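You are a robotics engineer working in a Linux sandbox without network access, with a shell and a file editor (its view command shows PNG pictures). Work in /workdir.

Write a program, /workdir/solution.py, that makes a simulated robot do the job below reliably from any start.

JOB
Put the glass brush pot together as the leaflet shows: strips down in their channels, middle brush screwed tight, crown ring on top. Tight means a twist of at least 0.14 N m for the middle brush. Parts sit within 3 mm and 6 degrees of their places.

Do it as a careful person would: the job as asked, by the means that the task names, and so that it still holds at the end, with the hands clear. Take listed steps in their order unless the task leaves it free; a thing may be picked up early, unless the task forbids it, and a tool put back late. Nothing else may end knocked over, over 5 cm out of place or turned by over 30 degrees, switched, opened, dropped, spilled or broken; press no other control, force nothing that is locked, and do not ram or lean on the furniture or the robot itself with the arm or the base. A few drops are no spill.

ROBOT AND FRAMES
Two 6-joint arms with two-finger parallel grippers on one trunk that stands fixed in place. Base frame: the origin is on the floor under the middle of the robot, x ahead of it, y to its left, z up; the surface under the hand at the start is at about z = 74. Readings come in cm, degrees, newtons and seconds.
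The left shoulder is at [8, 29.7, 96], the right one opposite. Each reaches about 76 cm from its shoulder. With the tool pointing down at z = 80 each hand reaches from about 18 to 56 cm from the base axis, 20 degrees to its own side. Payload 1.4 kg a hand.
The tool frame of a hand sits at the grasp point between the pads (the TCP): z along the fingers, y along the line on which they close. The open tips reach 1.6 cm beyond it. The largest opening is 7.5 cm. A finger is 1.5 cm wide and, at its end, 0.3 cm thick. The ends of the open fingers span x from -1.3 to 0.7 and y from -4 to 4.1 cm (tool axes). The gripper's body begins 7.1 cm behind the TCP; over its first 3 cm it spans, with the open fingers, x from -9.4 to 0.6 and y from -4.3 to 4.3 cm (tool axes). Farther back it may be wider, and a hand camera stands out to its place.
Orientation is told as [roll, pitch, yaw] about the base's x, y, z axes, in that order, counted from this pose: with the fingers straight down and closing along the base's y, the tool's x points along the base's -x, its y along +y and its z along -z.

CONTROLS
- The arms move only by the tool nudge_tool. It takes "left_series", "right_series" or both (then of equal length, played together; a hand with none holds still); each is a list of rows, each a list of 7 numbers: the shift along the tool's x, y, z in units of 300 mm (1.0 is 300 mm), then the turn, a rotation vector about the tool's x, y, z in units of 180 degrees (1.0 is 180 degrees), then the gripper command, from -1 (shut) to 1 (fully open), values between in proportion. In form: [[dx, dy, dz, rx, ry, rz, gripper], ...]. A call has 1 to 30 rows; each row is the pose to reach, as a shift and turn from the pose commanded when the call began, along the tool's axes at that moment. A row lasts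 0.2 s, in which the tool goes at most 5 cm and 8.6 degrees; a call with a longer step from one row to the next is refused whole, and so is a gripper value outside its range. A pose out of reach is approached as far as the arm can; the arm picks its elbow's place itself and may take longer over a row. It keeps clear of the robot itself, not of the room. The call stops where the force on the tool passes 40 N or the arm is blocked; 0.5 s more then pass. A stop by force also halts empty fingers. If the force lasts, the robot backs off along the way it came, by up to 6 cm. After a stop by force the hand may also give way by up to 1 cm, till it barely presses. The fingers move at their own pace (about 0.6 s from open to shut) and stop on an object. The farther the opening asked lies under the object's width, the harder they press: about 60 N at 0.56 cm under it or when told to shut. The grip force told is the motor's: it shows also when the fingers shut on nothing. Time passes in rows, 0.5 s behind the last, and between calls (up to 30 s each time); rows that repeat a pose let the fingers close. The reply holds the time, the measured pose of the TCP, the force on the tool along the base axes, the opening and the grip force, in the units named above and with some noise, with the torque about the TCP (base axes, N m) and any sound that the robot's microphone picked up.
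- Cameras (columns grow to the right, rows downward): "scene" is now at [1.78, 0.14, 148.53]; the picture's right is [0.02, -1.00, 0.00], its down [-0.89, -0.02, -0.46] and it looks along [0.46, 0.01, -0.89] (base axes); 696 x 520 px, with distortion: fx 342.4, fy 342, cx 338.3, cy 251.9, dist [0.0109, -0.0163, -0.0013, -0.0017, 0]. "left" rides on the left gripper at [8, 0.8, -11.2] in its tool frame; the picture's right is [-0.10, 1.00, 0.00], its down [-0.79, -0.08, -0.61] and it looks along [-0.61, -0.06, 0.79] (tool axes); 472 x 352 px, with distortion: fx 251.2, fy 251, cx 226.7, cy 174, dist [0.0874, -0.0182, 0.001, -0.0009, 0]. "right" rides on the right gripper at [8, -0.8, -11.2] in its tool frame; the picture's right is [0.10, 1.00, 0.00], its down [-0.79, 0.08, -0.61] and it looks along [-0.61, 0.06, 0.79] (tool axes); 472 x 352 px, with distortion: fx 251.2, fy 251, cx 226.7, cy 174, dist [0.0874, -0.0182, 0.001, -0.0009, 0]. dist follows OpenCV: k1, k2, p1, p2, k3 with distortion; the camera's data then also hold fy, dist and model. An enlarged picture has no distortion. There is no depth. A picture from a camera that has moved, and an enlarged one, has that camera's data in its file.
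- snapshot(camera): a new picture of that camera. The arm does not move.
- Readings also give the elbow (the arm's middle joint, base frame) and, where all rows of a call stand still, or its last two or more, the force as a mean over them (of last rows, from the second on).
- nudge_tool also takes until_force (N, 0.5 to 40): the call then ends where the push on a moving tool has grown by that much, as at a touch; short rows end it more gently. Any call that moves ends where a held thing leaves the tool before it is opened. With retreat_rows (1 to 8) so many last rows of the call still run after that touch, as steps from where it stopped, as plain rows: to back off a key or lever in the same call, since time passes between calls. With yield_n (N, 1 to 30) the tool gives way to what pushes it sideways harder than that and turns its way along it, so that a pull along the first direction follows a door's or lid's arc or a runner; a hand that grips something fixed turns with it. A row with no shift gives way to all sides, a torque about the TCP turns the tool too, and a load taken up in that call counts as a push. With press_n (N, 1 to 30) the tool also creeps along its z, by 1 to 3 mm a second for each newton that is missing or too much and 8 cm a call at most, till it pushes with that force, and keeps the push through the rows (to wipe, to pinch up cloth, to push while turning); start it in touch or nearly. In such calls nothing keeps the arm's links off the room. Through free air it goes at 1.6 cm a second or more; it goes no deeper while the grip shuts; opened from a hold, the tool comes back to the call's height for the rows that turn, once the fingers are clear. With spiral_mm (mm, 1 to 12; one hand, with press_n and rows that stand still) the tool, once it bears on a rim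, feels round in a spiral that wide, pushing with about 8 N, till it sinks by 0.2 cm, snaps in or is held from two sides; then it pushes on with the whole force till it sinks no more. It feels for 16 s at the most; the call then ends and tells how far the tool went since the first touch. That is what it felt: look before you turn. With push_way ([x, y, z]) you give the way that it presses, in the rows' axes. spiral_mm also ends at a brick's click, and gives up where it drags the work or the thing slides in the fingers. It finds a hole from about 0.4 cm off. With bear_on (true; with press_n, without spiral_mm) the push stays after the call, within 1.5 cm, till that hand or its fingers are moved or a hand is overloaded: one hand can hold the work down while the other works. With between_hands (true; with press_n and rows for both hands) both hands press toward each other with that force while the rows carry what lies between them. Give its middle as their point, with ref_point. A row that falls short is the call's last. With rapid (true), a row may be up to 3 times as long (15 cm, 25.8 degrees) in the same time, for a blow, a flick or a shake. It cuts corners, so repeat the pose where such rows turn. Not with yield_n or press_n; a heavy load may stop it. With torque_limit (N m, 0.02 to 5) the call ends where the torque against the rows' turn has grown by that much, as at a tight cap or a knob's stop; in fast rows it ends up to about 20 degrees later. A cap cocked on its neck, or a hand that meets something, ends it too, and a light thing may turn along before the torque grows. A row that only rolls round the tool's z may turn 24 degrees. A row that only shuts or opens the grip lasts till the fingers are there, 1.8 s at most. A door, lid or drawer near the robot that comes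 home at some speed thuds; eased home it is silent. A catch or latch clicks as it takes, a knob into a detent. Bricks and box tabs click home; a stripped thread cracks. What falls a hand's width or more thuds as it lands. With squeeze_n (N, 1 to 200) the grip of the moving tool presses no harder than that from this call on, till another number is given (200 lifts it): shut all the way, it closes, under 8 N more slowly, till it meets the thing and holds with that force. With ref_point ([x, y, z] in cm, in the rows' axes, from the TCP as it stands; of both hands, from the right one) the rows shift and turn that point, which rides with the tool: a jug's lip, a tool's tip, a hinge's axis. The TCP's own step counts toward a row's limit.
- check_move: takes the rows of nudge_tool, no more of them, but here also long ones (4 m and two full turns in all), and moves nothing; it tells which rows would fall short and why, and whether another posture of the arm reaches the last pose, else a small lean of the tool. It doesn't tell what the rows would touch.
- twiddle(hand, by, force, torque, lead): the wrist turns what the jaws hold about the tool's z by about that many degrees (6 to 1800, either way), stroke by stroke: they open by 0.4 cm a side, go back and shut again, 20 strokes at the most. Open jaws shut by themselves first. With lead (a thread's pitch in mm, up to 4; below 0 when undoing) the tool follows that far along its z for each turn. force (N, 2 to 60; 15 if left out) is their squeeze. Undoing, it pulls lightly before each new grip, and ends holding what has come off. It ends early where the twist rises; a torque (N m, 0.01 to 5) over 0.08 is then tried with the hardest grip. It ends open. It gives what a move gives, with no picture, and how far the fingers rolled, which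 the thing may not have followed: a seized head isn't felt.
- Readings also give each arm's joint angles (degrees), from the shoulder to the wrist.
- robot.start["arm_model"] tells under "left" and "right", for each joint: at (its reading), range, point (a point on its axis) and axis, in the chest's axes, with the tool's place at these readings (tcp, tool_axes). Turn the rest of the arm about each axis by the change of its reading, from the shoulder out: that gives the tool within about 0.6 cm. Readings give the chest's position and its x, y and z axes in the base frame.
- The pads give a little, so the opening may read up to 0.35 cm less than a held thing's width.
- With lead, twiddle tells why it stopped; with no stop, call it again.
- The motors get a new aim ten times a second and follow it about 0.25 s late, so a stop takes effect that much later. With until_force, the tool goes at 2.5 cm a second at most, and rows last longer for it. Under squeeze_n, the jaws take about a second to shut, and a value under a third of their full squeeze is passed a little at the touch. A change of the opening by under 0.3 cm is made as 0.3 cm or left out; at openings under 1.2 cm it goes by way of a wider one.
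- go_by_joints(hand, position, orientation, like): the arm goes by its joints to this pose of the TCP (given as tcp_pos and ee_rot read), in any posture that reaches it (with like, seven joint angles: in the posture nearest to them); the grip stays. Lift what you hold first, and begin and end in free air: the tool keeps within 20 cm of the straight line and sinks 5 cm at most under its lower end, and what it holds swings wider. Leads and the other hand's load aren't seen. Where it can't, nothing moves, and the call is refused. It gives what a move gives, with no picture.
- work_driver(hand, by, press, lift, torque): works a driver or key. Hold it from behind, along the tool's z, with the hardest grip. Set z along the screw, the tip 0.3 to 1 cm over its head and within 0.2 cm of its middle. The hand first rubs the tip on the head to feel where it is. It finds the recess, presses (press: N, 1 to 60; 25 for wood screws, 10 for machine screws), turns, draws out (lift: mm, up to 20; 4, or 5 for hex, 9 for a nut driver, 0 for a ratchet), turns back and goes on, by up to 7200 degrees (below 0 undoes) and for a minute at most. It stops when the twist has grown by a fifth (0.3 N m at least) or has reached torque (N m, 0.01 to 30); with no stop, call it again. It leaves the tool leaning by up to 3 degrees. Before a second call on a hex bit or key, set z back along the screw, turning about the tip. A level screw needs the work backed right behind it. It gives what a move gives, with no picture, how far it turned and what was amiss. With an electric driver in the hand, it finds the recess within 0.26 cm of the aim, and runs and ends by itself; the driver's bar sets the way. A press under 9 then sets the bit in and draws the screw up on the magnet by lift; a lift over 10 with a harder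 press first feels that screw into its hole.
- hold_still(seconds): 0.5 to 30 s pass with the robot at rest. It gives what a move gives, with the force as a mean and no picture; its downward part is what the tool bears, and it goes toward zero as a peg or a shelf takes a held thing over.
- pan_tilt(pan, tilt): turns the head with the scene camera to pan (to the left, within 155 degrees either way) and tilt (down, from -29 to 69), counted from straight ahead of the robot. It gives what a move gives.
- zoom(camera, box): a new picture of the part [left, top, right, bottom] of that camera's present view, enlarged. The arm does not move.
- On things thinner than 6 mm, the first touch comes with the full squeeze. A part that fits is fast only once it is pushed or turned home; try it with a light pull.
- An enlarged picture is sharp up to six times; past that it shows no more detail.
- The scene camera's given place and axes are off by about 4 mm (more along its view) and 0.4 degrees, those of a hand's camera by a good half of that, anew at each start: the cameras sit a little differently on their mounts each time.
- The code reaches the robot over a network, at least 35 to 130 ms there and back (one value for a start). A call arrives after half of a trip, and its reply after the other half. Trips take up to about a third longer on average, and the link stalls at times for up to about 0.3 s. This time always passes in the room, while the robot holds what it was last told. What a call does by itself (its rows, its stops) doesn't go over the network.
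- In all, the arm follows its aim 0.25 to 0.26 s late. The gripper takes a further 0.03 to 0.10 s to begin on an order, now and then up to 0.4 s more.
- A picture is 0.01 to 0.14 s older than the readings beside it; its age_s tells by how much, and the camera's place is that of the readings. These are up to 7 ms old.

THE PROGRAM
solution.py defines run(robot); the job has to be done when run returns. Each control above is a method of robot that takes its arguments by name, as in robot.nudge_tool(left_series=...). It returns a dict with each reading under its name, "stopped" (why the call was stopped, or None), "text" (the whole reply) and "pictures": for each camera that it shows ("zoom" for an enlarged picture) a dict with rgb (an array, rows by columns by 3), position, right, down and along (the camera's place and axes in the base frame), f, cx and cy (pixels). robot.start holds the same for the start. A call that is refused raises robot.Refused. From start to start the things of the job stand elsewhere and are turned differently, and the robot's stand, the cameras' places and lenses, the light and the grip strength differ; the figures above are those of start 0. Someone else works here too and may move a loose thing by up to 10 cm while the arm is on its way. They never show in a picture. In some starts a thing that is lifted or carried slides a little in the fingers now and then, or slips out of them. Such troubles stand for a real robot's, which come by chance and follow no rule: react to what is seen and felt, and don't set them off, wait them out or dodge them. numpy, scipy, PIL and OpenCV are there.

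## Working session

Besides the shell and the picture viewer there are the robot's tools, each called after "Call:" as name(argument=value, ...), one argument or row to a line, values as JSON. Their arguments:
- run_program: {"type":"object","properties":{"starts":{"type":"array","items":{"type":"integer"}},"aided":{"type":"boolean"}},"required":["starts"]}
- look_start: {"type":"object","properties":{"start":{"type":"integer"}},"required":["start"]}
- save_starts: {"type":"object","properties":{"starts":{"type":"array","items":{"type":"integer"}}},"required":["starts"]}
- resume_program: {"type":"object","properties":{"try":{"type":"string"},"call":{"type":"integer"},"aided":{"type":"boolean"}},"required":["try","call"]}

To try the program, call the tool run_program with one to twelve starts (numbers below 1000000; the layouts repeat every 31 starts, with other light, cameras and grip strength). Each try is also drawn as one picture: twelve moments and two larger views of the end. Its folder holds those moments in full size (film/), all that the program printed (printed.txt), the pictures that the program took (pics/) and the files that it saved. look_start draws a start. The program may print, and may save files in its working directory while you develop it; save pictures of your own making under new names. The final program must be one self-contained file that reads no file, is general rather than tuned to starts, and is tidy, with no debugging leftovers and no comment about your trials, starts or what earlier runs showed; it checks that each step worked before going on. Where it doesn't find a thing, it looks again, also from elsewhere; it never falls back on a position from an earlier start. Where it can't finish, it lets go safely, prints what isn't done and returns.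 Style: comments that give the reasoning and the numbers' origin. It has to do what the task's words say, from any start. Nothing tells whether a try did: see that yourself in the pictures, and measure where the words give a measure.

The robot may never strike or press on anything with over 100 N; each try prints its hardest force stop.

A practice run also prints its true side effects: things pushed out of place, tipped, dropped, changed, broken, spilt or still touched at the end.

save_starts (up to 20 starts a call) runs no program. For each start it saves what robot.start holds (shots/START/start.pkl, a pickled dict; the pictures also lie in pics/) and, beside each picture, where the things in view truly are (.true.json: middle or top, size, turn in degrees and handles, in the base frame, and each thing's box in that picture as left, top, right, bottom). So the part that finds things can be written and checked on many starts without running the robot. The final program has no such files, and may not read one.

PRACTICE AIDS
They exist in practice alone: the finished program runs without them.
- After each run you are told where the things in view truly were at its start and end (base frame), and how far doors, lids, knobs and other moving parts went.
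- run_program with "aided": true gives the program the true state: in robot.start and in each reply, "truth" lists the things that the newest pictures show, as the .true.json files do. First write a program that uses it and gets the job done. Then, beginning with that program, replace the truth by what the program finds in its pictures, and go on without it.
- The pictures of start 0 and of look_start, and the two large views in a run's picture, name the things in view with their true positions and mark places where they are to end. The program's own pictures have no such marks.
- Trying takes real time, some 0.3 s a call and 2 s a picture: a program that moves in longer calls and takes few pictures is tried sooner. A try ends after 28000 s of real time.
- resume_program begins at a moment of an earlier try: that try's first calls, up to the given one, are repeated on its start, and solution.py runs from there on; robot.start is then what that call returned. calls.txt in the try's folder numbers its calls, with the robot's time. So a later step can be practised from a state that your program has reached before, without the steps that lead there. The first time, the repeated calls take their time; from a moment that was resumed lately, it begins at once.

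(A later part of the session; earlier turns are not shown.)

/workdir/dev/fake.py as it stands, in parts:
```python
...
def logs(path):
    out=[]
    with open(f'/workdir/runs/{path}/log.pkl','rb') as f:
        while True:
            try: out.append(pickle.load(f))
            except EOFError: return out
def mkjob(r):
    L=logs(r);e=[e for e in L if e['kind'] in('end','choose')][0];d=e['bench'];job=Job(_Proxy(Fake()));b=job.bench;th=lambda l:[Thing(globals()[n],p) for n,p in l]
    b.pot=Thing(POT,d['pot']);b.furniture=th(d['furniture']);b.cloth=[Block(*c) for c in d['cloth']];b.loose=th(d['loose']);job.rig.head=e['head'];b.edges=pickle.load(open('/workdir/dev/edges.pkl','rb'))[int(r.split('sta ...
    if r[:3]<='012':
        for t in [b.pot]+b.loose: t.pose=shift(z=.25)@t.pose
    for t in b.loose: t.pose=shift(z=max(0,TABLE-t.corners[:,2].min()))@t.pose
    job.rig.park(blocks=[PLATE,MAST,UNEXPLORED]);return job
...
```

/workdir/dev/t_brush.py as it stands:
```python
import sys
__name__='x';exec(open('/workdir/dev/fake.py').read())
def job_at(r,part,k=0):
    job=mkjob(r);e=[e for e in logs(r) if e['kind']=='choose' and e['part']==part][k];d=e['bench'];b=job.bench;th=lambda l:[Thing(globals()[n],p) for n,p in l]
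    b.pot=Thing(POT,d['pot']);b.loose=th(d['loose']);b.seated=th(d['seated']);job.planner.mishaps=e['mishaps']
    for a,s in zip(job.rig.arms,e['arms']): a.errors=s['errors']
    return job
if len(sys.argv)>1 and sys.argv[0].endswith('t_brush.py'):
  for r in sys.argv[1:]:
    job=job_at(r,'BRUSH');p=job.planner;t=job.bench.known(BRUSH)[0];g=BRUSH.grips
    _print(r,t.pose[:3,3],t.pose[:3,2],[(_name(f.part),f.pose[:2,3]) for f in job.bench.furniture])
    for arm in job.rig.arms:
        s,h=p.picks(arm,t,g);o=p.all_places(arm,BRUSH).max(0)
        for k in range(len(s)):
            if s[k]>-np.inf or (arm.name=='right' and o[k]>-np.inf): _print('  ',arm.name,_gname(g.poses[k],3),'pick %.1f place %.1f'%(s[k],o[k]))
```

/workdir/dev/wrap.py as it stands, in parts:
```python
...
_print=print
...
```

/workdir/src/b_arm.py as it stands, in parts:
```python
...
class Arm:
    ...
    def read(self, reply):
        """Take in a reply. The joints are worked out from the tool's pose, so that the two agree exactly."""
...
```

Call:
run_program(
  starts=[82,144,175,206],
  aided=true,
)

```text
start 82: the program ran to its end; ended at 936 s after 559 calls; force stops 0; side effects: none; picture: runs/025_start82/film.png
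truly, at the start (base frame, cm): brush pot middle [50.0, -12.1, 82.1], turned -20.0 degrees; brush strip middle [50.2, 2.3, 75.7], turned 26.0 degrees; brush strip middle [60.0, 33.4, 75.9], turned 127.0 degrees; brush strip middle [51.9, 25.1, 76.1], turned 2.0 degrees; brush strip middle [58.3, 17.9, 75.5], turned 170.0 degrees; brush strip middle [40.4, 13.5, 76.1], turned -164.0 degrees; brush strip middle [40.0, 25.0, 77.0], turned 38.0 degrees; crown ring middle [59.6, -42.1, 75.9], turned 180.0 degrees; middle brush middle [30.5, -33.6, 76.5], turned -15.0 degrees; strip tray middle [48.2, 19.4, 76.2], turned -95.0 degrees
truly, at the end (base frame, cm): brush pot middle [50.0, -12.1, 82.1], turned -20.0 degrees; brush strip middle [53.6, -16.5, 82.3], turned -140.0 degrees; brush strip middle [48.1, -17.4, 82.3], turned 160.0 degrees; brush strip middle [55.6, -11.2, 82.3], turned -80.0 degrees; brush strip middle [52.0, -6.9, 82.3], turned -20.0 degrees; brush strip middle [46.5, -7.8, 82.3], turned 40.0 degrees; crown ring middle [50.0, -12.1, 87.7], turned -158.0 degrees; middle brush middle [50.0, -12.1, 83.5], turned 95.0 degrees
The brush pot is put together.

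start 144: the program ran to its end; ended at 1037 s after 594 calls; force stops 1, the hardest at 40 N; side effects: none; picture: runs/025_start144/film.png
truly, at the start (base frame, cm): brush pot middle [50.0, -12.1, 82.1], turned -20.0 degrees; brush strip middle [50.2, 2.3, 75.7], turned 26.0 degrees; brush strip middle [60.0, 33.4, 75.9], turned 127.0 degrees; brush strip middle [51.9, 25.1, 76.1], turned 2.0 degrees; brush strip middle [58.3, 17.9, 75.5], turned 170.0 degrees; brush strip middle [40.4, 13.5, 76.1], turned -164.0 degrees; brush strip middle [40.0, 25.0, 77.0], turned 38.0 degrees; crown ring middle [59.6, -42.1, 75.9], turned 180.0 degrees; middle brush middle [30.5, -33.6, 76.5], turned -15.0 degrees; strip tray middle [48.2, 19.4, 76.2], turned -95.0 degrees
truly, at the end (base frame, cm): brush pot middle [50.0, -12.1, 82.1], turned -20.0 degrees; brush strip middle [53.6, -16.4, 82.3], turned -140.0 degrees; brush strip middle [48.1, -17.4, 82.3], turned 160.0 degrees; brush strip middle [52.1, -6.9, 82.3], turned -20.0 degrees; brush strip middle [55.6, -11.2, 82.3], turned -80.0 degrees; brush strip middle [46.5, -7.8, 82.3], turned 40.0 degrees; brush strip middle [44.5, -13.1, 82.3], turned 100.0 degrees; crown ring middle [50.2, -12.2, 87.7], turned -170.0 degrees; middle brush middle [50.0, -12.1, 83.5], turned 105.0 degrees
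Setback: the left arm is held back.
Setback: the way is out of reach.
Setback: the left arm was stopped on its way (stopped in row 1 (left hand): the force on the tool passed its limit at 40 N (the readings are from after the stop); the commanded pose is now the measured one).
Setback: the strip slipped out of the left hand.
Setback: the way is out of reach.
The brush pot is put together.

start 175: the program ran to its end; ended at 916 s after 577 calls; force stops 0; side effects: none; picture: runs/025_start175/film.png
truly, at the start (base frame, cm): brush pot middle [50.0, -12.1, 82.1], turned -20.0 degrees; brush strip middle [50.2, 2.3, 75.7], turned 26.0 degrees; brush strip middle [60.0, 33.4, 75.9], turned 127.0 degrees; brush strip middle [51.9, 25.1, 76.1], turned 2.0 degrees; brush strip middle [58.3, 17.9, 75.5], turned 170.0 degrees; brush strip middle [40.4, 13.5, 76.1], turned -164.0 degrees; brush strip middle [40.0, 25.0, 77.0], turned 38.0 degrees; crown ring middle [59.6, -42.1, 75.9], turned 180.0 degrees; middle brush middle [30.5, -33.6, 76.5], turned -15.0 degrees; strip tray middle [48.2, 19.4, 76.2], turned -95.0 degrees
truly, at the end (base frame, cm): brush pot middle [50.0, -12.1, 82.1], turned -20.0 degrees; brush strip middle [53.6, -16.5, 82.3], turned -140.0 degrees; brush strip middle [48.1, -17.4, 82.3], turned 159.0 degrees; brush strip middle [52.0, -6.9, 82.3], turned -20.0 degrees; brush strip middle [55.6, -11.3, 82.3], turned -80.0 degrees; brush strip middle [46.5, -7.8, 82.3], turned 40.0 degrees; brush strip middle [44.5, -13.1, 82.3], turned 100.0 degrees; crown ring middle [50.1, -12.2, 87.7], turned -87.0 degrees; middle brush middle [50.0, -12.1, 83.5], turned 101.0 degrees
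Setback: the middle brush isn't where it was.
The brush pot is put together.

start 206: the program ran to its end; ended at 963 s after 550 calls; force stops 0; side effects: none; picture: runs/025_start206/film.png
truly, at the start (base frame, cm): brush pot middle [50.0, -12.1, 82.1], turned -20.0 degrees; brush strip middle [50.2, 2.3, 75.7], turned 26.0 degrees; brush strip middle [60.0, 33.4, 75.9], turned 127.0 degrees; brush strip middle [51.9, 25.1, 76.1], turned 2.0 degrees; brush strip middle [58.3, 17.9, 75.5], turned 170.0 degrees; brush strip middle [40.4, 13.5, 76.1], turned -164.0 degrees; brush strip middle [40.0, 25.0, 77.0], turned 38.0 degrees; crown ring middle [59.6, -42.1, 75.9], turned 180.0 degrees; middle brush middle [30.5, -33.6, 76.5], turned -15.0 degrees; strip tray middle [48.2, 19.4, 76.2], turned -95.0 degrees
truly, at the end (base frame, cm): brush pot middle [50.0, -12.1, 82.1], turned -20.0 degrees; brush strip middle [53.6, -16.5, 82.3], turned -140.0 degrees; brush strip middle [48.1, -17.4, 82.3], turned 160.0 degrees; brush strip middle [55.5, -11.2, 82.3], turned -80.0 degrees; brush strip middle [52.0, -6.9, 82.3], turned -20.0 degrees; brush strip middle [46.5, -7.8, 82.3], turned 40.0 degrees; crown ring middle [50.0, -12.2, 87.7], turned 177.0 degrees; middle brush middle [50.0, -12.1, 83.5], turned 107.0 degrees
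Setback: the left arm is held back.
The brush pot is put together.
```

```bash
cd /workdir && for s in 82 206; do echo == $s; grep -E "SEATS strip|ROUGH|SWEEP|PRINT" runs/025_start$s/trace.txt | cut -c1-220; done; echo == 144; grep -nE "SEATS strip|ROUGH|SWEEP|PRINT|TAKE|LAY" runs/025_start144/trace.txt | cut -c1-220
```

```text
== 82
[58 t72 r149 c26] SEATS strip [0, 1, 2, 3, 4, 5] 0.00/0/0.00 0.00/0/0.00 0.00/0/0.00 0.00/0/0.00 0.00/0/0.00 0.00/0/0.00
[129 t204 r442 c90] SEATS strip [0, 1, 2, 3, 5] 0.00/0/0.00 0.00/0/0.00 0.00/0/0.00 0.00/0/0.00 0.95/37/0.01 0.00/0/0.00
[168 t262 r579 c109] SEATS strip [0, 1, 3, 5] 0.00/0/0.00 0.00/0/0.00 0.87/26/-0.01 0.00/0/0.00 0.95/37/-0.00 0.00/0/0.00
[219 t335 r729 c129] SEATS strip [0, 1, 5] 0.00/0/0.00 0.00/0/0.00 0.80/24/-0.01 0.97/30/0.01 0.95/37/0.00 0.00/0/0.00
[278 t447 r1041 c213] SEATS strip [0, 5] 0.00/0/0.00 0.97/36/-0.01 0.87/26/-0.01 0.94/29/0.02 0.97/38/0.01 0.00/0/0.00
[339 t539 r1248 c234] SEATS strip [0] 0.00/0/0.00 0.97/36/-0.01 0.83/25/-0.01 0.97/30/0.02 0.95/37/0.00 0.97/28/-0.12
[342 t546 r1286 c253] TAKE ROUGH roll -8 left STRIP [58.63 18.18 75.52] w3.2 z3.7 lean75 open 5.64 q [-17.  68. -44. -32. -13. -80.]
[403 t650 r1502 c270] SEATS strip [] 1.00/30/-0.12 0.97/36/-0.01 0.90/27/-0.01 0.97/30/0.02 0.95/37/0.00 0.97/28/-0.12
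[559 t936 r2105 c322] PRINT The brush pot is put together.
== 206
[57 t73 r153 c25] SEATS strip [0, 1, 2, 3, 4, 5] 0.00/0/0.00 0.00/0/0.00 0.00/0/0.00 0.00/0/0.00 0.00/0/0.00 0.00/0/0.00
[118 t186 r401 c80] SEATS strip [0, 1, 3, 4, 5] 0.00/0/0.00 0.00/0/0.00 1.00/30/0.00 0.00/0/0.00 0.00/0/0.00 0.00/0/0.00
[163 t266 r591 c109] SEATS strip [0, 1, 3, 5] 0.00/0/0.00 0.00/0/0.00 0.97/29/0.00 0.00/0/0.00 0.97/38/-0.03 0.00/0/0.00
[211 t341 r742 c132] SEATS strip [0, 1, 5] 0.00/0/0.00 0.00/0/0.00 0.97/29/0.00 0.97/30/-0.02 0.97/38/-0.03 0.00/0/0.00
[266 t426 r937 c151] SEATS strip [0, 5] 0.00/0/0.00 0.97/36/-0.06 0.83/25/-0.01 1.00/31/-0.00 0.97/38/-0.03 0.00/0/0.00
[321 t519 r1146 c175] SEATS strip [0] 0.00/0/0.00 0.97/36/-0.06 0.83/25/-0.01 0.97/30/-0.01 0.97/38/-0.03 0.97/28/-0.13
[324 t527 r1183 c198] TAKE ROUGH roll 165 left STRIP [58.35 18.78 75.13] w3.5 z3.3 lean105 open 4.26 q [-18.  61. -30. -41.  18. 101.]
[328 t557 r1216 c199] PRINT Setback: the left arm is held back.
[332 t562 r1229 c202] SEATS strip [0] 0.00/0/0.00 0.97/36/-0.06 0.83/25/-0.01 0.97/30/-0.01 1.00/39/-0.03 0.93/27/-0.13
[338 t576 r1292 c231] TAKE ROUGH roll -8 left STRIP [58.27 18.93 75.19] w3.2 z3.7 lean75 open 5.64 q [-17.  69. -48. -30. -13. -80.]
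[394 t681 r1503 c248] SEATS strip [] 1.00/29/-0.12 0.97/36/-0.06 0.87/26/-0.01 1.00/31/-0.01 0.97/38/-0.03 0.97/28/-0.13
[550 t963 r2102 c288] PRINT The brush pot is put together.
== 144
19:[58 t78 r163 c30] SEATS strip [0, 1, 2, 3, 4, 5] 0.00/0/0.00 0.00/0/0.00 0.00/0/0.00 0.00/0/0.00 0.00/0/0.00 0.00/0/0.00
27:[79 t127 r283 c76] TAKE  left STRIP [60.47 33.14 75.86] w1.3 z12.2 lean75 open 3.70 q [ 21.  63. -24. -47. -19.  98.]
54:[126 t211 r452 c95] SEATS strip [0, 1, 2, 3, 5] 0.00/0/0.00 0.00/0/0.00 0.00/0/0.00 0.00/0/0.00 0.97/38/0.00 0.00/0/0.00
55:[128 t216 r462 c97] TAKE  left STRIP [40.25 25.11 76.74] w2.4 z12.2 lean75 open 4.80 q [-20.  42.   1. -44.   5. -31.]
82:[171 t292 r644 c127] SEATS strip [0, 1, 2, 5] 0.00/0/0.00 0.00/0/0.00 0.00/0/0.00 0.97/30/-0.00 0.97/38/0.01 0.00/0/0.00
83:[174 t299 r655 c130] TAKE  left STRIP [40.67 13.3  75.76] w2.4 z12.2 lean60 open 4.80 q [  1.  28.  48. -90. -27. 108.]
109:[218 t356 r772 c141] SEATS strip [0, 1, 5] 0.00/0/0.00 0.00/0/0.00 0.87/26/-0.01 0.97/30/0.00 0.95/37/0.01 0.00/0/0.00
110:[221 t364 r784 c142] TAKE  left STRIP [52.45 24.54 75.81] w2.4 z8.9 lean135 open 4.80 q [  2.  51.  -7. -48. -45. -91.]
115:[230 t381 r819 c144] TAKE  right STRIP [46.03 20.7  84.51] w1.3 z12.2 lean60 open 3.70 q [ 35.  60. -25. -95.  37. -54.]
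139:[271 t434 r957 c157] SEATS strip [0, 5] 0.00/0/0.00 0.97/36/-0.01 0.90/27/-0.01 0.97/30/0.00 0.97/38/0.01 0.00/0/0.00
140:[272 t434 r963 c158] TAKE  left STRIP [50.43  1.74 75.76] w2.4 z2.9 lean120 open 4.80 q [-29.  42.   7. -79. -15. -32.]
145:[281 t464 r1013 c165] TAKE  right STRIP [36.69 -9.31 99.52] w1.3 z12.2 lean60 open 3.70 q [   1.    3.   25.  -28.   42. -102.]
170:[325 t523 r1156 c178] SEATS strip [0] 0.00/0/0.00 0.97/36/-0.01 0.90/27/-0.03 0.97/30/0.01 0.95/37/0.01 0.97/28/-0.10
171:[329 t549 r1203 c196] TAKE ROUGH roll 172 left STRIP [58.79 17.89 75.45] w3.2 z3.3 lean105 open 5.64 q [-18.  67. -43. -30.  16. 101.]
174:[333 t555 r1213 c196] PRINT Setback: the left arm is held back.
175:[333 t555 r1213 c196] PRINT Setback: the way is out of reach.
177:[334 t556 r1214 c196] PRINT Setback: the left arm was stopped on its way (stopped in row 1 (left hand): the force on the tool passed its limit at 40 N (the readings are from after the stop); the commanded pose is now
179:[338 t561 r1230 c200] SEATS strip [0] 0.00/0/0.00 0.97/36/-0.01 0.90/27/-0.03 0.97/30/0.01 0.95/37/0.01 0.97/28/-0.10
182:[345 t578 r1292 c229] TAKE ROUGH roll -8 left STRIP [58.91 17.84 75.42] w3.2 z3.7 lean75 open 4.04 q [-17.  68. -45. -32. -13. -80.]
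188:[357 t614 r1335 c230] PRINT Setback: the strip slipped out of the left hand.
189:[358 t616 r1336 c230] PRINT Setback: the way is out of reach.
191:[361 t619 r1349 c233] SEATS strip [0] 0.00/0/0.00 0.97/36/-0.01 0.93/28/-0.01 0.97/30/0.01 0.95/37/0.01 0.97/28/-0.10
194:[369 t643 r1393 c246] TAKE ROUGH roll -22 left STRIP [58.45 16.88 75.32] w1.7 z12.3 lean75 open 4.15 q [ -9.  47.  -1. -68. -12. -85.]
199:[378 t658 r1421 c247] TAKE  right STRIP [40.21  7.76 94.56] w2.4 z2.9 lean120 open 4.80 q [ 34.  37. -18. -37.  41.  18.]
204:[391 t678 r1467 c249] TAKE  left STRIP [45.51 21.93 85.22] w1.3 z12.2 lean75 open 3.70 q [  18.   34.   27. -103.  -66.   19.]
232:[437 t750 r1646 c273] SEATS strip [] 1.00/29/-0.13 0.97/36/-0.01 0.93/28/-0.02 0.97/30/0.00 0.92/36/0.01 0.97/28/-0.10
235:[444 t770 r1681 c283] TAKE  right BRUSH [ 31.2  -33.75  76.57] w3.0 z13.9 lean60 open 5.40 q [-44.  44.  21. -36.  22. -58.]
282:[560 t986 r2135 c304] TAKE  right RING [ 60.4  -42.4   76.08] w2.9 z-0.9 lean30 open 5.30 q [ -5.  58. -22. -64.  -2.  -5.]
307:[594 t1037 r2236 c314] PRINT The brush pot is put together.
```

View /workdir/runs/025_start82/film.png

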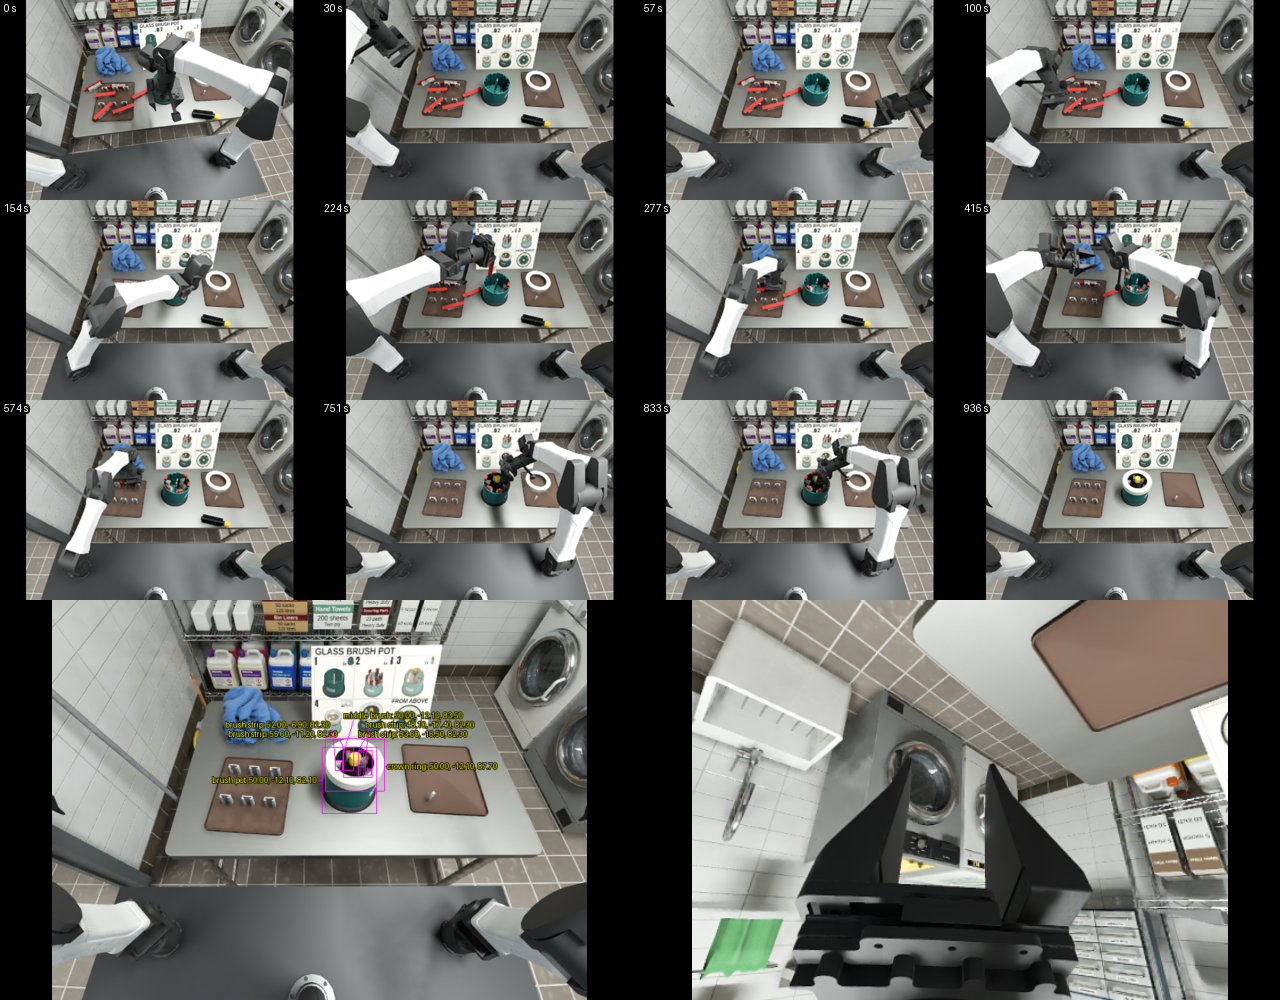

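```bash
cd /workdir && sed -n 170,198p runs/025_start144/trace.txt | cut -c1-300; echo; grep -nA8 "TAKE ROUGH roll 165" runs/025_start206/trace.txt | cut -c1-300; cat src/e_rig.py
```

```text
[325 t523 r1156 c178] SEATS strip [0] 0.00/0/0.00 0.97/36/-0.01 0.90/27/-0.03 0.97/30/0.01 0.95/37/0.01 0.97/28/-0.10
[329 t549 r1203 c196] TAKE ROUGH roll 172 left STRIP [58.79 17.89 75.45] w3.2 z3.3 lean105 open 5.64 q [-18.  67. -43. -30.  16. 101.]
[331 t552 r1209 c196]   recog STRIP [ 0.28 -0.15  0.15] [ 0.8 -0.3  3. ] share 0.92 [112.] like 20.73 sd [0.05 0.32 0.16]
[333 t555 r1213 c196]   reach left 2 calls, off [ 2.04 -0.79 -0.45] 4.89 F [-30.2  10.7  -0.1] misses [1.7]
[333 t555 r1213 c196] PRINT Setback: the left arm is held back.
[333 t555 r1213 c196] PRINT Setback: the way is out of reach.
[334 t556 r1214 c196]    ! nudge_tool stopped in row 1 (left hand): the force on the tool passed its limit at 40 N (the readings are from after the stop); the commanded pose is now the measured one 
[334 t556 r1214 c196] PRINT Setback: the left arm was stopped on its way (stopped in row 1 (left hand): the force on the tool passed its limit at 40 N (the readings are from after the stop); the commanded pose is now the measured one).
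[337 t561 r1225 c197]   pot now [-0.01 -0.   -0.  ] [-0.  0. -0.] share 0.78 tried 285.00
[338 t561 r1230 c200] SEATS strip [0] 0.00/0/0.00 0.97/36/-0.01 0.90/27/-0.03 0.97/30/0.01 0.95/37/0.01 0.97/28/-0.10
[343 t572 r1252 c206] located STRIP [59.04 17.6  75.37] z [0.12 0.99 0.01] x [ 0.99 -0.12 -0.09] share 0.69 like 18.04
[345 t578 r1270 c213] located STRIP [59.02 17.8  75.44] z [0.12 0.99 0.01] x [ 0.99 -0.12 -0.08] share 0.69 like 18.07
[345 t578 r1292 c229] TAKE ROUGH roll -8 left STRIP [58.91 17.84 75.42] w3.2 z3.7 lean75 open 4.04 q [-17.  68. -45. -32. -13. -80.]
[347 t602 r1317 c229]   recog STRIP [ 0.09 -0.33 -0.15] [-0.7  0.4  0.8] share 1.00 [96.] like 10.73 sd [0.01 0.29 0.27]
[348 t604 r1319 c229]   reach left 1 calls, off [-0.07  0.3   0.12] 0.49 F [-4.   2.2 -0.4] misses []
[354 t610 r1328 c230]   reach left 6 calls, off [0.06 0.09 0.08] 0.46 F [ 6.6 -0.3  3.2] misses [0.22, 0.25, 0.24, 0.21, 0.2]
[355 t612 r1330 c230]   gap 2.99
[357 t614 r1335 c230]    ! nudge_tool stopped in row 6 (left hand): the held thing left the tool; the commanded pose is now the measured one 
[357 t614 r1335 c230] PRINT Setback: the strip slipped out of the left hand.
[358 t616 r1336 c230] PRINT Setback: the way is out of reach.
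[360 t619 r1342 c230]   pot now [-0.01  0.   -0.  ] [-0.   0.  -0.1] share 0.76 tried 288.00
[361 t619 r1349 c233] SEATS strip [0] 0.00/0/0.00 0.97/36/-0.01 0.93/28/-0.01 0.97/30/0.01 0.95/37/0.01 0.97/28/-0.10
[366 t629 r1369 c238] located STRIP [58.71 16.94 75.3 ] z [0.06 1.   0.01] x [ 0.99 -0.06 -0.1 ] share 0.60 like 14.44
[368 t634 r1381 c243] located STRIP [58.64 16.91 75.39] z [0.06 1.   0.01] x [ 0.99 -0.06 -0.09] share 0.63 like 15.46
[369 t643 r1393 c246] TAKE ROUGH roll -22 left STRIP [58.45 16.88 75.32] w1.7 z12.3 lean75 open 4.15 q [ -9.  47.  -1. -68. -12. -85.]
[371 t645 r1398 c246]   recog STRIP [ 0.01 -0.14 -0.18] [-0.3  0.2  0.3] share 0.59 [77.] like 5.67 sd [0.04 0.1  0.16]
[373 t648 r1402 c246]   reach left 2 calls, off [-0.04  0.03  0.14] 0.31 F [-7.5  0.9  0.7] misses [0.52]
[374 t649 r1404 c246]   reach left 1 calls, off [0.06 0.04 0.04] 0.33 F [ 2.1 -0.2 -0.4] misses []
[375 t652 r1408 c246]   gap 1.37

174:[324 t527 r1183 c198] TAKE ROUGH roll 165 left STRIP [58.35 18.78 75.13] w3.5 z3.3 lean105 open 4.26 q [-18.  61. -30. -41.  18. 101.]
175-[326 t554 r1212 c199]   recog STRIP [ 0.03 -0.12  0.22] [ 1.2 -0.3  0.3] share 0.82 [101.] like 20.81 sd [0.07 0.31 0.17]
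176-[328 t557 r1216 c199]   reach left 2 calls, off [-0.25 -0.38  1.14] 0.81 F [-2.8  0.   7. ] misses [1.32]
177-[328 t557 r1216 c199] PRINT Setback: the left arm is held back.
178-[331 t562 r1225 c199]   pot now [-0.01 -0.01  0.  ] [-0.  0. -0.] share 0.79 tried 286.00
179-[332 t562 r1229 c202] SEATS strip [0] 0.00/0/0.00 0.97/36/-0.06 0.83/25/-0.01 0.97/30/-0.01 1.00/39/-0.03 0.93/27/-0.13
180-[336 t571 r1250 c208] located STRIP [58.46 18.67 75.3 ] z [0.11 0.99 0.01] x [ 0.99 -0.11 -0.1 ] share 0.68 like 18.15
181-[338 t576 r1267 c214] located STRIP [58.4  18.83 75.4 ] z [0.11 0.99 0.  ] x [ 0.99 -0.11 -0.1 ] share 0.78 like 18.11
182-[338 t576 r1292 c231] TAKE ROUGH roll -8 left STRIP [58.27 18.93 75.19] w3.2 z3.7 lean75 open 5.64 q [-17.  69. -48. -30. -13. -80.]

# ---------------------------------------------------------------- what stands where

PLATE = Block((-20, -41, 60), (16.5, 41, 89.3))  # the robot's own, on which its arms stand
MAST = tube(-5, 5, 89, 160)


class Thing:
    """A part at a place."""

    def __init__(self, part, pose, doubt=0.0):
        self.part, self.pose = part, pose
        self.doubt = doubt   # 0 to 1: how poorly the pictures bore the pose out

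    @property
    def blocks(self):
        return [block.at(self.pose) for block in self.part.blocks]

    @property
    def corners(self):
        return placed(self.pose, self.part.corners)


class Bench:
    """All that is known of the table."""

    def __init__(self):
        self.pot = None
        self.edges = None    # the table's near x, and its right and left y
        self.furniture = []  # trays and leaflet
        self.cloth = []      # blocks
        self.loose = []
        self.seated = []

    def blocks(self, without=None, loose=True):
        things = ([self.pot] if self.pot else []) + self.furniture + self.seated + self.loose * loose
        return [PLATE, MAST] + self.cloth + [b for thing in things if thing is not without for b in thing.blocks]

    def known(self, part):
        return [thing for thing in self.loose if thing.part is part]

    def inside(self, points):
        """How far the points lie within the table's edges; the far one is out of reach."""
        near, right, left = self.edges
        return np.minimum(points[..., X] - near, np.minimum(points[..., Y] - right, left - points[..., Y]))

    def in_pot(self, thing):
        return length((placed(thing.pose, [thing.part.middle])[0] - self.pot.pose[:3, 3])[:2]) < 7.8

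    def covered(self, picture, without=None):
        """The pixels in which nothing new is to be looked for."""
        bodies = [PLATE.corners(), self.pot.corners]
        for thing in self.furniture:
            bodies += [block.at(thing.pose).corners() for block in getattr(thing.part, "fittings", thing.part.blocks)]
        for thing in self.loose + self.seated:
            if thing is not without:
                bodies += [block.corners() for block in thing.blocks]
        return shadow(picture, bodies, 1) | picture.hidden()


# ---------------------------------------------------------------- moving and looking

class Rig:
    """The robot: its cameras, and the moves of its arms."""

    def __init__(self, robot, bench):
        self.robot, self.bench = robot, bench
        self.left, self.right = self.arms = Arm("left", robot.start), Arm("right", robot.start)
        self.lenses = robot.start["pictures"]
        self.balances = {name: white_balance(lens["rgb"]) for name, lens in self.lenses.items()}
        self.head = camera_pose(self.lenses["scene"])
        self.random = np.random.default_rng(0)

    def other(self, arm):
        return self.right if arm is self.left else self.left

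    def bodies(self, arms):
        return np.vstack([arm.balls(arm.joints, load=arm.load) for arm in arms])

    def picture(self, arm, points, margin):
        """An enlarged picture of the points, by the arm's camera or (arm is None) the head's."""
        name, pose = (arm.name, arm.camera(arm.joints, arm.play)) if arm else ("scene", self.head)
        lens = self.lenses[name]
        size = np.array(np.shape(lens["rgb"])[1::-1])
        local = placed(inverse(pose), points)
        depth = np.maximum(local[:, 2:], 3)
        flat = np.clip(np.vstack([local[:, :2] - margin, local[:, :2] + margin]) / np.vstack([depth, depth]), -1.1, 1.1)
        square = (flat ** 2).sum(1, keepdims=True)
        pixels = flat * (1 + lens["dist"][0] * square + lens["dist"][1] * square ** 2) * lens["f"]
        pixels = np.clip(pixels + (lens["cx"], lens["cy"]), 0, size)
        # Enlarged more than six times, a picture shows no more.
        half = size * np.clip((np.ptp(pixels, axis=0) / size).max(), 1 / 6, 1) / 2
        middle = np.clip((pixels.min(0) + pixels.max(0)) / 2, half, size - half)
        box = [int(value) for value in np.r_[middle - half, middle + half]]
        data = self.robot.zoom(camera=name, box=box)["pictures"]["zoom"]
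        picture = Picture(data, pose, self.balances[name], np.vstack([a.balls(a.joints) for a in self.arms]))
        if arm:
            picture.joints, picture.play = arm.joints, arm.play
        return picture

    def send(self, arm, path, **options):
        """Follow a path of joint angles in one call, and tell why it stopped early, if it did."""
        if np.isnan(path).any():
            raise Setback("the way is out of reach")
        twists = to_twist(inverse(arm.as_read(arm.aim)) @ arm.as_read(np.asarray(path)))
        # Rows count in units of 30 cm and half a turn.
        grip = 2 * arm.opening / OPEN - 1
        rows = [[*(twist[:3] / 30), *(twist[3:] / np.pi), grip] for twist in twists]
        try:
            reply = self.robot.nudge_tool(**{arm.name + "_series": np.round(rows, 6).tolist()}, **options)
        except self.robot.Refused as why:
            raise Setback(f"a move was refused ({why})") from why
        for each in self.arms:
            each.read(reply)
        # After a stop the robot takes back its command to where the hand is.
        arm.aim = arm.joints.copy() if reply["stopped"] else np.array(path[-1])
        for each in self.arms:
            if each.part and each.gap < EMPTY:
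                part, each.part = each.part, None
                raise Setback(f"the {part.name} slipped out of the {each.name} hand")
        return reply["stopped"]

    def glide(self, arm, way, pace, **options):
        """Go along a way (joints for shares from 0 to 1), at most pace cm and twice as many degrees a row."""
        poses = arm.as_read(way(np.linspace(0, 1, 21)))
        cm, degrees = distance(poses[:-1], poses[1:])
        if np.isnan(cm).any():
            raise Setback("the way is out of reach")
        # A plain row goes 5 cm and 8.6 degrees at most.
        if pace > 4:
            options["rapid"] = True
        # The first and the last two rows are shorter, so that the soft arm doesn't swing.
        rows = int(len(cm) * max(cm.max(), degrees.max() / 2) / pace)
        steps = np.r_[1 / 3, 2 / 3, np.ones(max(rows - 1, 0)), 2 / 3, 1 / 3]
        path = way(np.cumsum(steps) / steps.sum())
        # A call takes 30 rows, and a rotation vector tells no more than half a turn.
        for piece in np.array_split(path, max(len(path) // 30, int(degrees.sum() / 170)) + 1):
            stopped = self.send(arm, piece, **options)
            if stopped:
                return stopped
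        return None

    def line(self, arm, tool, pace=2.0, **options):
        """Straight to a true pose of the tool, keeping up the lead that the command has over the joints."""
        start, lead = arm.links(arm.joints)[3], arm.aim - arm.joints
        return self.glide(arm, lambda shares: arm.solve(between(start, tool, shares)) + lead, pace, **options)

    def reach(self, arm, tool, tolerance, pace=2.0):
        """Go straight there, and then lead the soft joints on till the readings have arrived.

        The tolerance (cm) holds along the axes, and at the origin, of the held part or else of the tool.
        """
        stopped = self.line(arm, tool, pace)
        spot = arm.grasp if arm.part else np.eye(4)
        # Friction leaves some millimetres, and sag up to a centimetre; a hand that stays farther off has met something.
        for most in (2.0, 1.0, 0.7, 0.7, 0.7, 0.7):
            miss = to_twist(inverse(tool @ spot) @ arm.tool @ spot)
            if stopped or length(miss[:3]) > most:
                raise Setback(f"the {arm.name} arm is held back")
            if (abs(miss[:3]) < tolerance).all() and np.degrees(length(miss[3:])) < 1.0:
                break
            stopped = self.steer(arm, tool)

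    def steer(self, arm, tool):
        """Move the command on by most of what the readings lack: joints that stick and slip overshoot all of it."""
        return self.send(arm, [arm.aim + 0.7 * (arm.solve(tool, arm.play) - arm.joints)])

    def grip(self, arm, opening, **options):
        arm.opening = float(np.clip(opening, 0, OPEN))
        self.send(arm, [arm.aim], **options)

    def clearance(self, arm, joints, blocks):
        """For each posture, the least gap to the blocks, to the arm's own links and to the other arm."""
        balls = arm.balls(joints, max(arm.gap, arm.opening), arm.load)
        gaps = np.minimum(room(blocks, balls), own_gap(balls))
        return np.minimum(gaps, ball_gap(balls, self.bodies([self.other(arm)])))

    def travel(self, arm, goal, margin=2.5, blocks=None):
        """Go to a posture round all obstacles, in legs that are straight in the joints.

        The margin is for what the soft arm sags, swings and cuts off its corners. A load goes at half the pace.
        """
        blocks = self.bench.blocks() if blocks is None else blocks
        for stop in self.route(arm, goal, margin, blocks):
            start = arm.aim.copy()
            stopped = self.glide(arm, lambda shares: start + np.outer(shares, stop - start), 4 if arm.part else 8)
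            if stopped:
                raise Setback(f"the {arm.name} arm was stopped on its way ({stopped})")
            # Where the robot bends a row round itself, its command parts from the aim without a word.
            # In free air the joints come to rest about the command, so they draw the aim back to it.
            arm.aim += 0.5 * (arm.joints - arm.aim)

    def route(self, arm, goal, margin, blocks):
        """The shortest way over a net of postures, whose legs are tested only when they are needed."""
        ends = np.array([arm.joints, goal])
        if abs(ends[0] - ends[1]).max() < 0.5:
            return []

        def gaps(joints):
            return self.clearance(arm, joints, blocks)

        # An end may lie nearer to things than the margin; the gap asked for then grows from there.
        end_gaps, end_tools = gaps(ends) - 0.15, arm.as_read(ends)

        # A load may slip: it keeps 10 cm within the table's edges, or as far as at the ends.
        within = min(self.bench.inside(end_tools[:, :3, 3]).min() - 1, 10) if arm.part else None

        def is_clear(joints):
            tools = arm.as_read(joints)
            cm, degrees = distance(end_tools[:, None], tools)
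            clear = gaps(joints) >= np.minimum((end_gaps[:, None] + 0.12 * cm + 0.02 * degrees).min(0), margin)
            return clear if within is None else clear & (self.bench.inside(tools[:, :3, 3]) > within)

        def leg_is_clear(a, b):
            return is_clear(np.linspace(a, b, int(abs(a - b) @ REACH_PER_DEGREE / 2.5) + 3)).all()

        if leg_is_clear(*ends):
            return [goal]
        # The net begins as a ladder above either end, and grows; at last any way with half the margin has to do.
        for count, margin, within in ((0, margin, within), (40, margin, within), (150, margin, within),
                                      (100, margin / 2, None)):
            steps = self.random.normal(0, 4, (count, 1, 3)) + self.random.uniform(0, 16, (count, 1, 1)) * UP
            steps = np.concatenate([steps, np.arange(3, 27, 3)[:, None, None] * UP])
            near = joints_for(inverse(arm.foot) @ shift(*np.moveaxis(steps, -1, 0)) @ end_tools).reshape(-1, 6)
            mixed = ends[0] + self.random.random((2 * count, 6)) * (ends[1] - ends[0])
            nodes = np.vstack([near, mixed + self.random.normal((0, -15, -10, 0, 0, 0), 22, mixed.shape)])
            nodes = nodes[joint_room(nodes) > 3]
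            nodes = np.vstack([ends, nodes[is_clear(nodes)]])
            costs = length((nodes[:, None] - nodes) * REACH_PER_DEGREE) + 6
            costs[0, 1] = costs[1, 0] = np.inf
            passed = set()
            for _ in range(60 + 2 * count):
                before, way = dijkstra(costs, indices=1, return_predecessors=True)[1], [0]
                while way[-1] not in (1, -9999):
                    way.append(before[way[-1]])
                if way[-1] != 1:
                    break
                for a, b in zip(way, way[1:]):
                    if (a, b) not in passed and not leg_is_clear(nodes[a], nodes[b]):
                        costs[a, b] = costs[b, a] = np.inf
                        break
                    passed.add((a, b))
                else:
                    return nodes[way[1:]]
        raise Setback(f"no free way for the {arm.name} arm")

    def park(self, blocks=None):
        """The hand that is farther out on its own side goes first, and leaves room for the other."""
        for arm in sorted(self.arms, key=lambda arm: -arm.side * arm.tool[Y, 3]):
            self.travel(arm, arm.parked, blocks=blocks)

    def viewpoints(self, arm, points, cm, elevation):
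        """Random postures from which the arm's camera sees most of the points past its own fingers.

        cm and elevation are the ranges to look from. Gives the postures, the camera's places and
        the share of the points seen.
        """
        def draw(low, high):
            return self.random.uniform(low, high, 5000)

        cameras = (shift(*points.mean(0)) @ spin(Z, draw(0, 360)) @ spin(Y, 90 + draw(*elevation)) @ shift(z=-draw(*cm))
                   @ spin(Z, draw(0, 360)) @ spin(X, draw(-22, 0)) @ spin(Y, draw(-20, 20)))
        joints = arm.solve(cameras @ inverse(arm.mount))
        reached = joint_room(joints) > 5
        joints, cameras = joints[reached], cameras[reached]
        local = placed(inverse(cameras), points)
        # The picture reaches 41 degrees to the sides and 33 up and down.
        seen = (abs(local[..., :2]) < local[..., 2:] * (0.82, 0.62)).all(-1)
        fingers = placed_balls(inverse(arm.mount), hand_balls(arm.gap))
        seen &= ~blocked(np.zeros(3), local.reshape(-1, 3), fingers).reshape(seen.shape)
        shares = seen.mean(1)
        good = shares > 0.75 * shares.max(initial=1e-3)
        return joints[good], cameras[good, :3, 3], shares[good]

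    def go_to_best(self, arm, postures, scores, margin, blocks):
        """Go to the best of the postures that is in the clear and has a free way to it."""
        postures = postures[np.argsort(-scores)[:250]]
        postures = postures[self.clearance(arm, postures, blocks) > margin]
        for posture in postures[:3]:
            try:
                self.route(arm, posture, margin, blocks)
            except Setback:
                continue
            return self.travel(arm, posture, margin, blocks)
        raise Setback(f"the {arm.name} camera finds no place to look from")
```

```bash
cd /workdir && cat > /tmp/t2.py <<'EOF'
import sys
sys.argv=['x']
exec(open('/workdir/dev/t_brush.py').read())
for r,lo,hi in (('025_start144',329,362),('025_start206',324,333)):
    _print(r)
    job=mkjob(r);arm=job.rig.arms[0]
    for e in logs(r):
        if e['kind']=='send' and lo<=e['n']<=hi:
            _print(e['n'],e['arm'],'rows',len(e['path']),'q',e['q'].round(1),'aim',e['path'][-1].round(1),'F',e['force'],'gap',e['gap'],'open',round(e['opening'],1),e['stopped'] and e['stopped'][:30])
EOF
./py /tmp/t2.py
```

```text
025_start144
329 right rows 4 q [-50.3 -15.   10.4 -20.3   0.4   0.2] aim [-50. -15.  10. -20.   0.   0.] F [0.7 0.  0.3] gap 2.59 open 2.6 None
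330 left rows 12 q [-19.3  64.1 -50.3 -18.8  16.3 102.6] aim [-19.5  64.  -50.3 -19.1  16.5 102.8] F [-9.4  2.6 -1.7] gap 5.69 open 5.6 None
332 left rows 4 q [-18.6  74.1 -65.8 -14.   16.8 102.1] aim [-18.5  76.2 -67.4 -11.6  16.8 101.9] F [-9.7  4.3  1. ] gap 5.69 open 5.6 None
333 left rows 1 q [-18.4  77.2 -67.9 -16.6  16.6 102. ] aim [-18.3  77.7 -68.5  -9.8  16.7 101.7] F [-30.2  10.7  -0.1] gap 5.65 open 5.6 None
334 left rows 12 q [-18.3  77.3 -63.  -16.9  16.6 101.6] aim [ 50. -15.  10. -20.   0.   0.] F [-28.5  10.5  -0.2] gap 5.69 open 5.6 stopped in row 1 (left hand): 
335 left rows 4 q [-12.7  66.1 -62.9 -12.5  16.7  95.8] aim [-12.5  64.  -60.8  -7.6  16.3  95.6] F [ 6.1 -1.7 -2.2] gap 5.69 open 5.6 None
336 left rows 11 q [ 48.4 -11.7   1.2 -12.9   3.4   0.4] aim [ 50. -15.  10. -20.   0.   0.] F [4.4 0.8 4.6] gap 5.69 open 5.6 None
339 left rows 4 q [ 49.4 -13.3   5.7 -16.3   1.8  -0.3] aim [ 50. -15.  10. -20.   0.   0.] F [2.7 1.5 3.1] gap 5.69 open 5.6 None
342 left rows 13 q [ -15.9   30.   -10.6  -45.1   -4.1 -104.6] aim [ -15.9   30.4  -10.8  -46.    -4.1 -104.7] F [-9.8  2.4 -1.7] gap 5.69 open 5.6 None
344 left rows 5 q [-39.   57.5 -50.3 -20.5  28.4 -96. ] aim [-38.9  57.3 -49.3 -21.5  29.  -96.2] F [-9.7 10.6 -2.3] gap 5.69 open 5.6 None
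346 left rows 6 q [-15.3  64.2 -51.  -21.9 -12.6 -81.8] aim [-15.1  63.9 -50.1 -22.4 -13.1 -81.6] F [-10.2   3.7  -0.2] gap 4.07 open 4.0 None
348 left rows 4 q [-15.6  67.7 -50.7 -25.  -13.9 -80.9] aim [-15.8  68.2 -51.1 -25.  -14.2 -81. ] F [-4.   2.2 -0.4] gap 4.07 open 4.0 None
349 left rows 5 q [-16.5  70.  -50.  -28.3 -14.2 -80.5] aim [-16.7  70.6 -50.1 -28.7 -14.2 -80.4] F [-6.4  2.7  3. ] gap 4.07 open 4.0 None
350 left rows 1 q [-16.4  70.1 -50.1 -28.2 -14.3 -80.5] aim [-16.9  70.7 -50.  -29.  -14.  -80.3] F [ 4.3 -0.3  2.3] gap 4.07 open 4.0 None
351 left rows 1 q [-16.6  70.3 -50.4 -28.  -13.7 -80.4] aim [-17.   70.7 -49.7 -29.3 -13.7 -80.2] F [ 1.3 -0.4  2.6] gap 4.07 open 4.0 None
352 left rows 1 q [-16.6  70.4 -50.6 -28.  -13.7 -80.3] aim [-17.   70.6 -49.2 -29.8 -13.8 -80.1] F [5.2 0.7 3.8] gap 4.07 open 4.0 None
353 left rows 1 q [-16.6  69.9 -49.5 -28.7 -13.7 -80.3] aim [-17.1  70.5 -48.6 -30.3 -14.  -80.2] F [3.9 0.4 3.3] gap 4.07 open 4.0 None
354 left rows 1 q [-16.5  69.4 -48.3 -29.7 -13.9 -80.5] aim [-17.1  70.7 -48.7 -30.2 -14.1 -80.2] F [ 6.6 -0.3  3.2] gap 4.07 open 4.0 None
355 left rows 1 q [-16.6  69.3 -48.2 -29.6 -13.7 -80.4] aim [-17.1  70.7 -48.7 -30.2 -14.1 -80.2] F [ 4.1 -0.2  3.5] gap 2.99 open 0.0 None
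358 left rows 1 q [-16.7  71.7 -64.7 -15.1 -14.1 -80.4] aim [-16.6  70.  -63.8 -15.7 -14.2 -80.4] F [ 1.9 -0.4 -1.2] gap 1.4 open 1.4 None
359 left rows 12 q [ 47.7 -14.1   7.3 -17.6   2.2   1. ] aim [ 50. -15.  10. -20.   0.   0.] F [2.  2.4 4.7] gap 1.4 open 1.4 None
362 left rows 4 q [ 49.6 -14.4   9.3 -19.2   1.    0.2] aim [ 50. -15.  10. -20.   0.   0.] F [1.6 0.3 1.5] gap 1.4 open 1.4 None
025_start206
325 left rows 12 q [-20.2  55.7 -33.3 -32.5  17.8 103.4] aim [-20.2  55.7 -32.8 -32.7  17.9 103.2] F [ 9. -3.  1.] gap 4.18 open 4.3 None
327 left rows 4 q [-19.6  58.  -32.7 -34.9  18.7 102. ] aim [-19.3  59.4 -32.3 -36.4  19.1 102.1] F [ 5.4 -3.8  5.5] gap 4.18 open 4.3 None
328 left rows 1 q [-19.6  58.1 -32.7 -35.   18.7 101.9] aim [-19.   60.4 -32.2 -37.4  19.3 102.3] F [-2.8  0.   7. ] gap 4.19 open 4.3 None
329 left rows 6 q [-20.9  57.3 -38.4 -26.8  19.5 104.3] aim [-21.2  56.5 -38.  -27.1  19.5 104.5] F [-0.6  1.6 -4.4] gap 4.18 open 4.3 None
330 left rows 12 q [ 50.  -14.9   9.8 -20.    0.3   0.1] aim [ 50. -15.  10. -20.   0.   0.] F [1.6 0.9 0.9] gap 4.18 open 4.3 None
```

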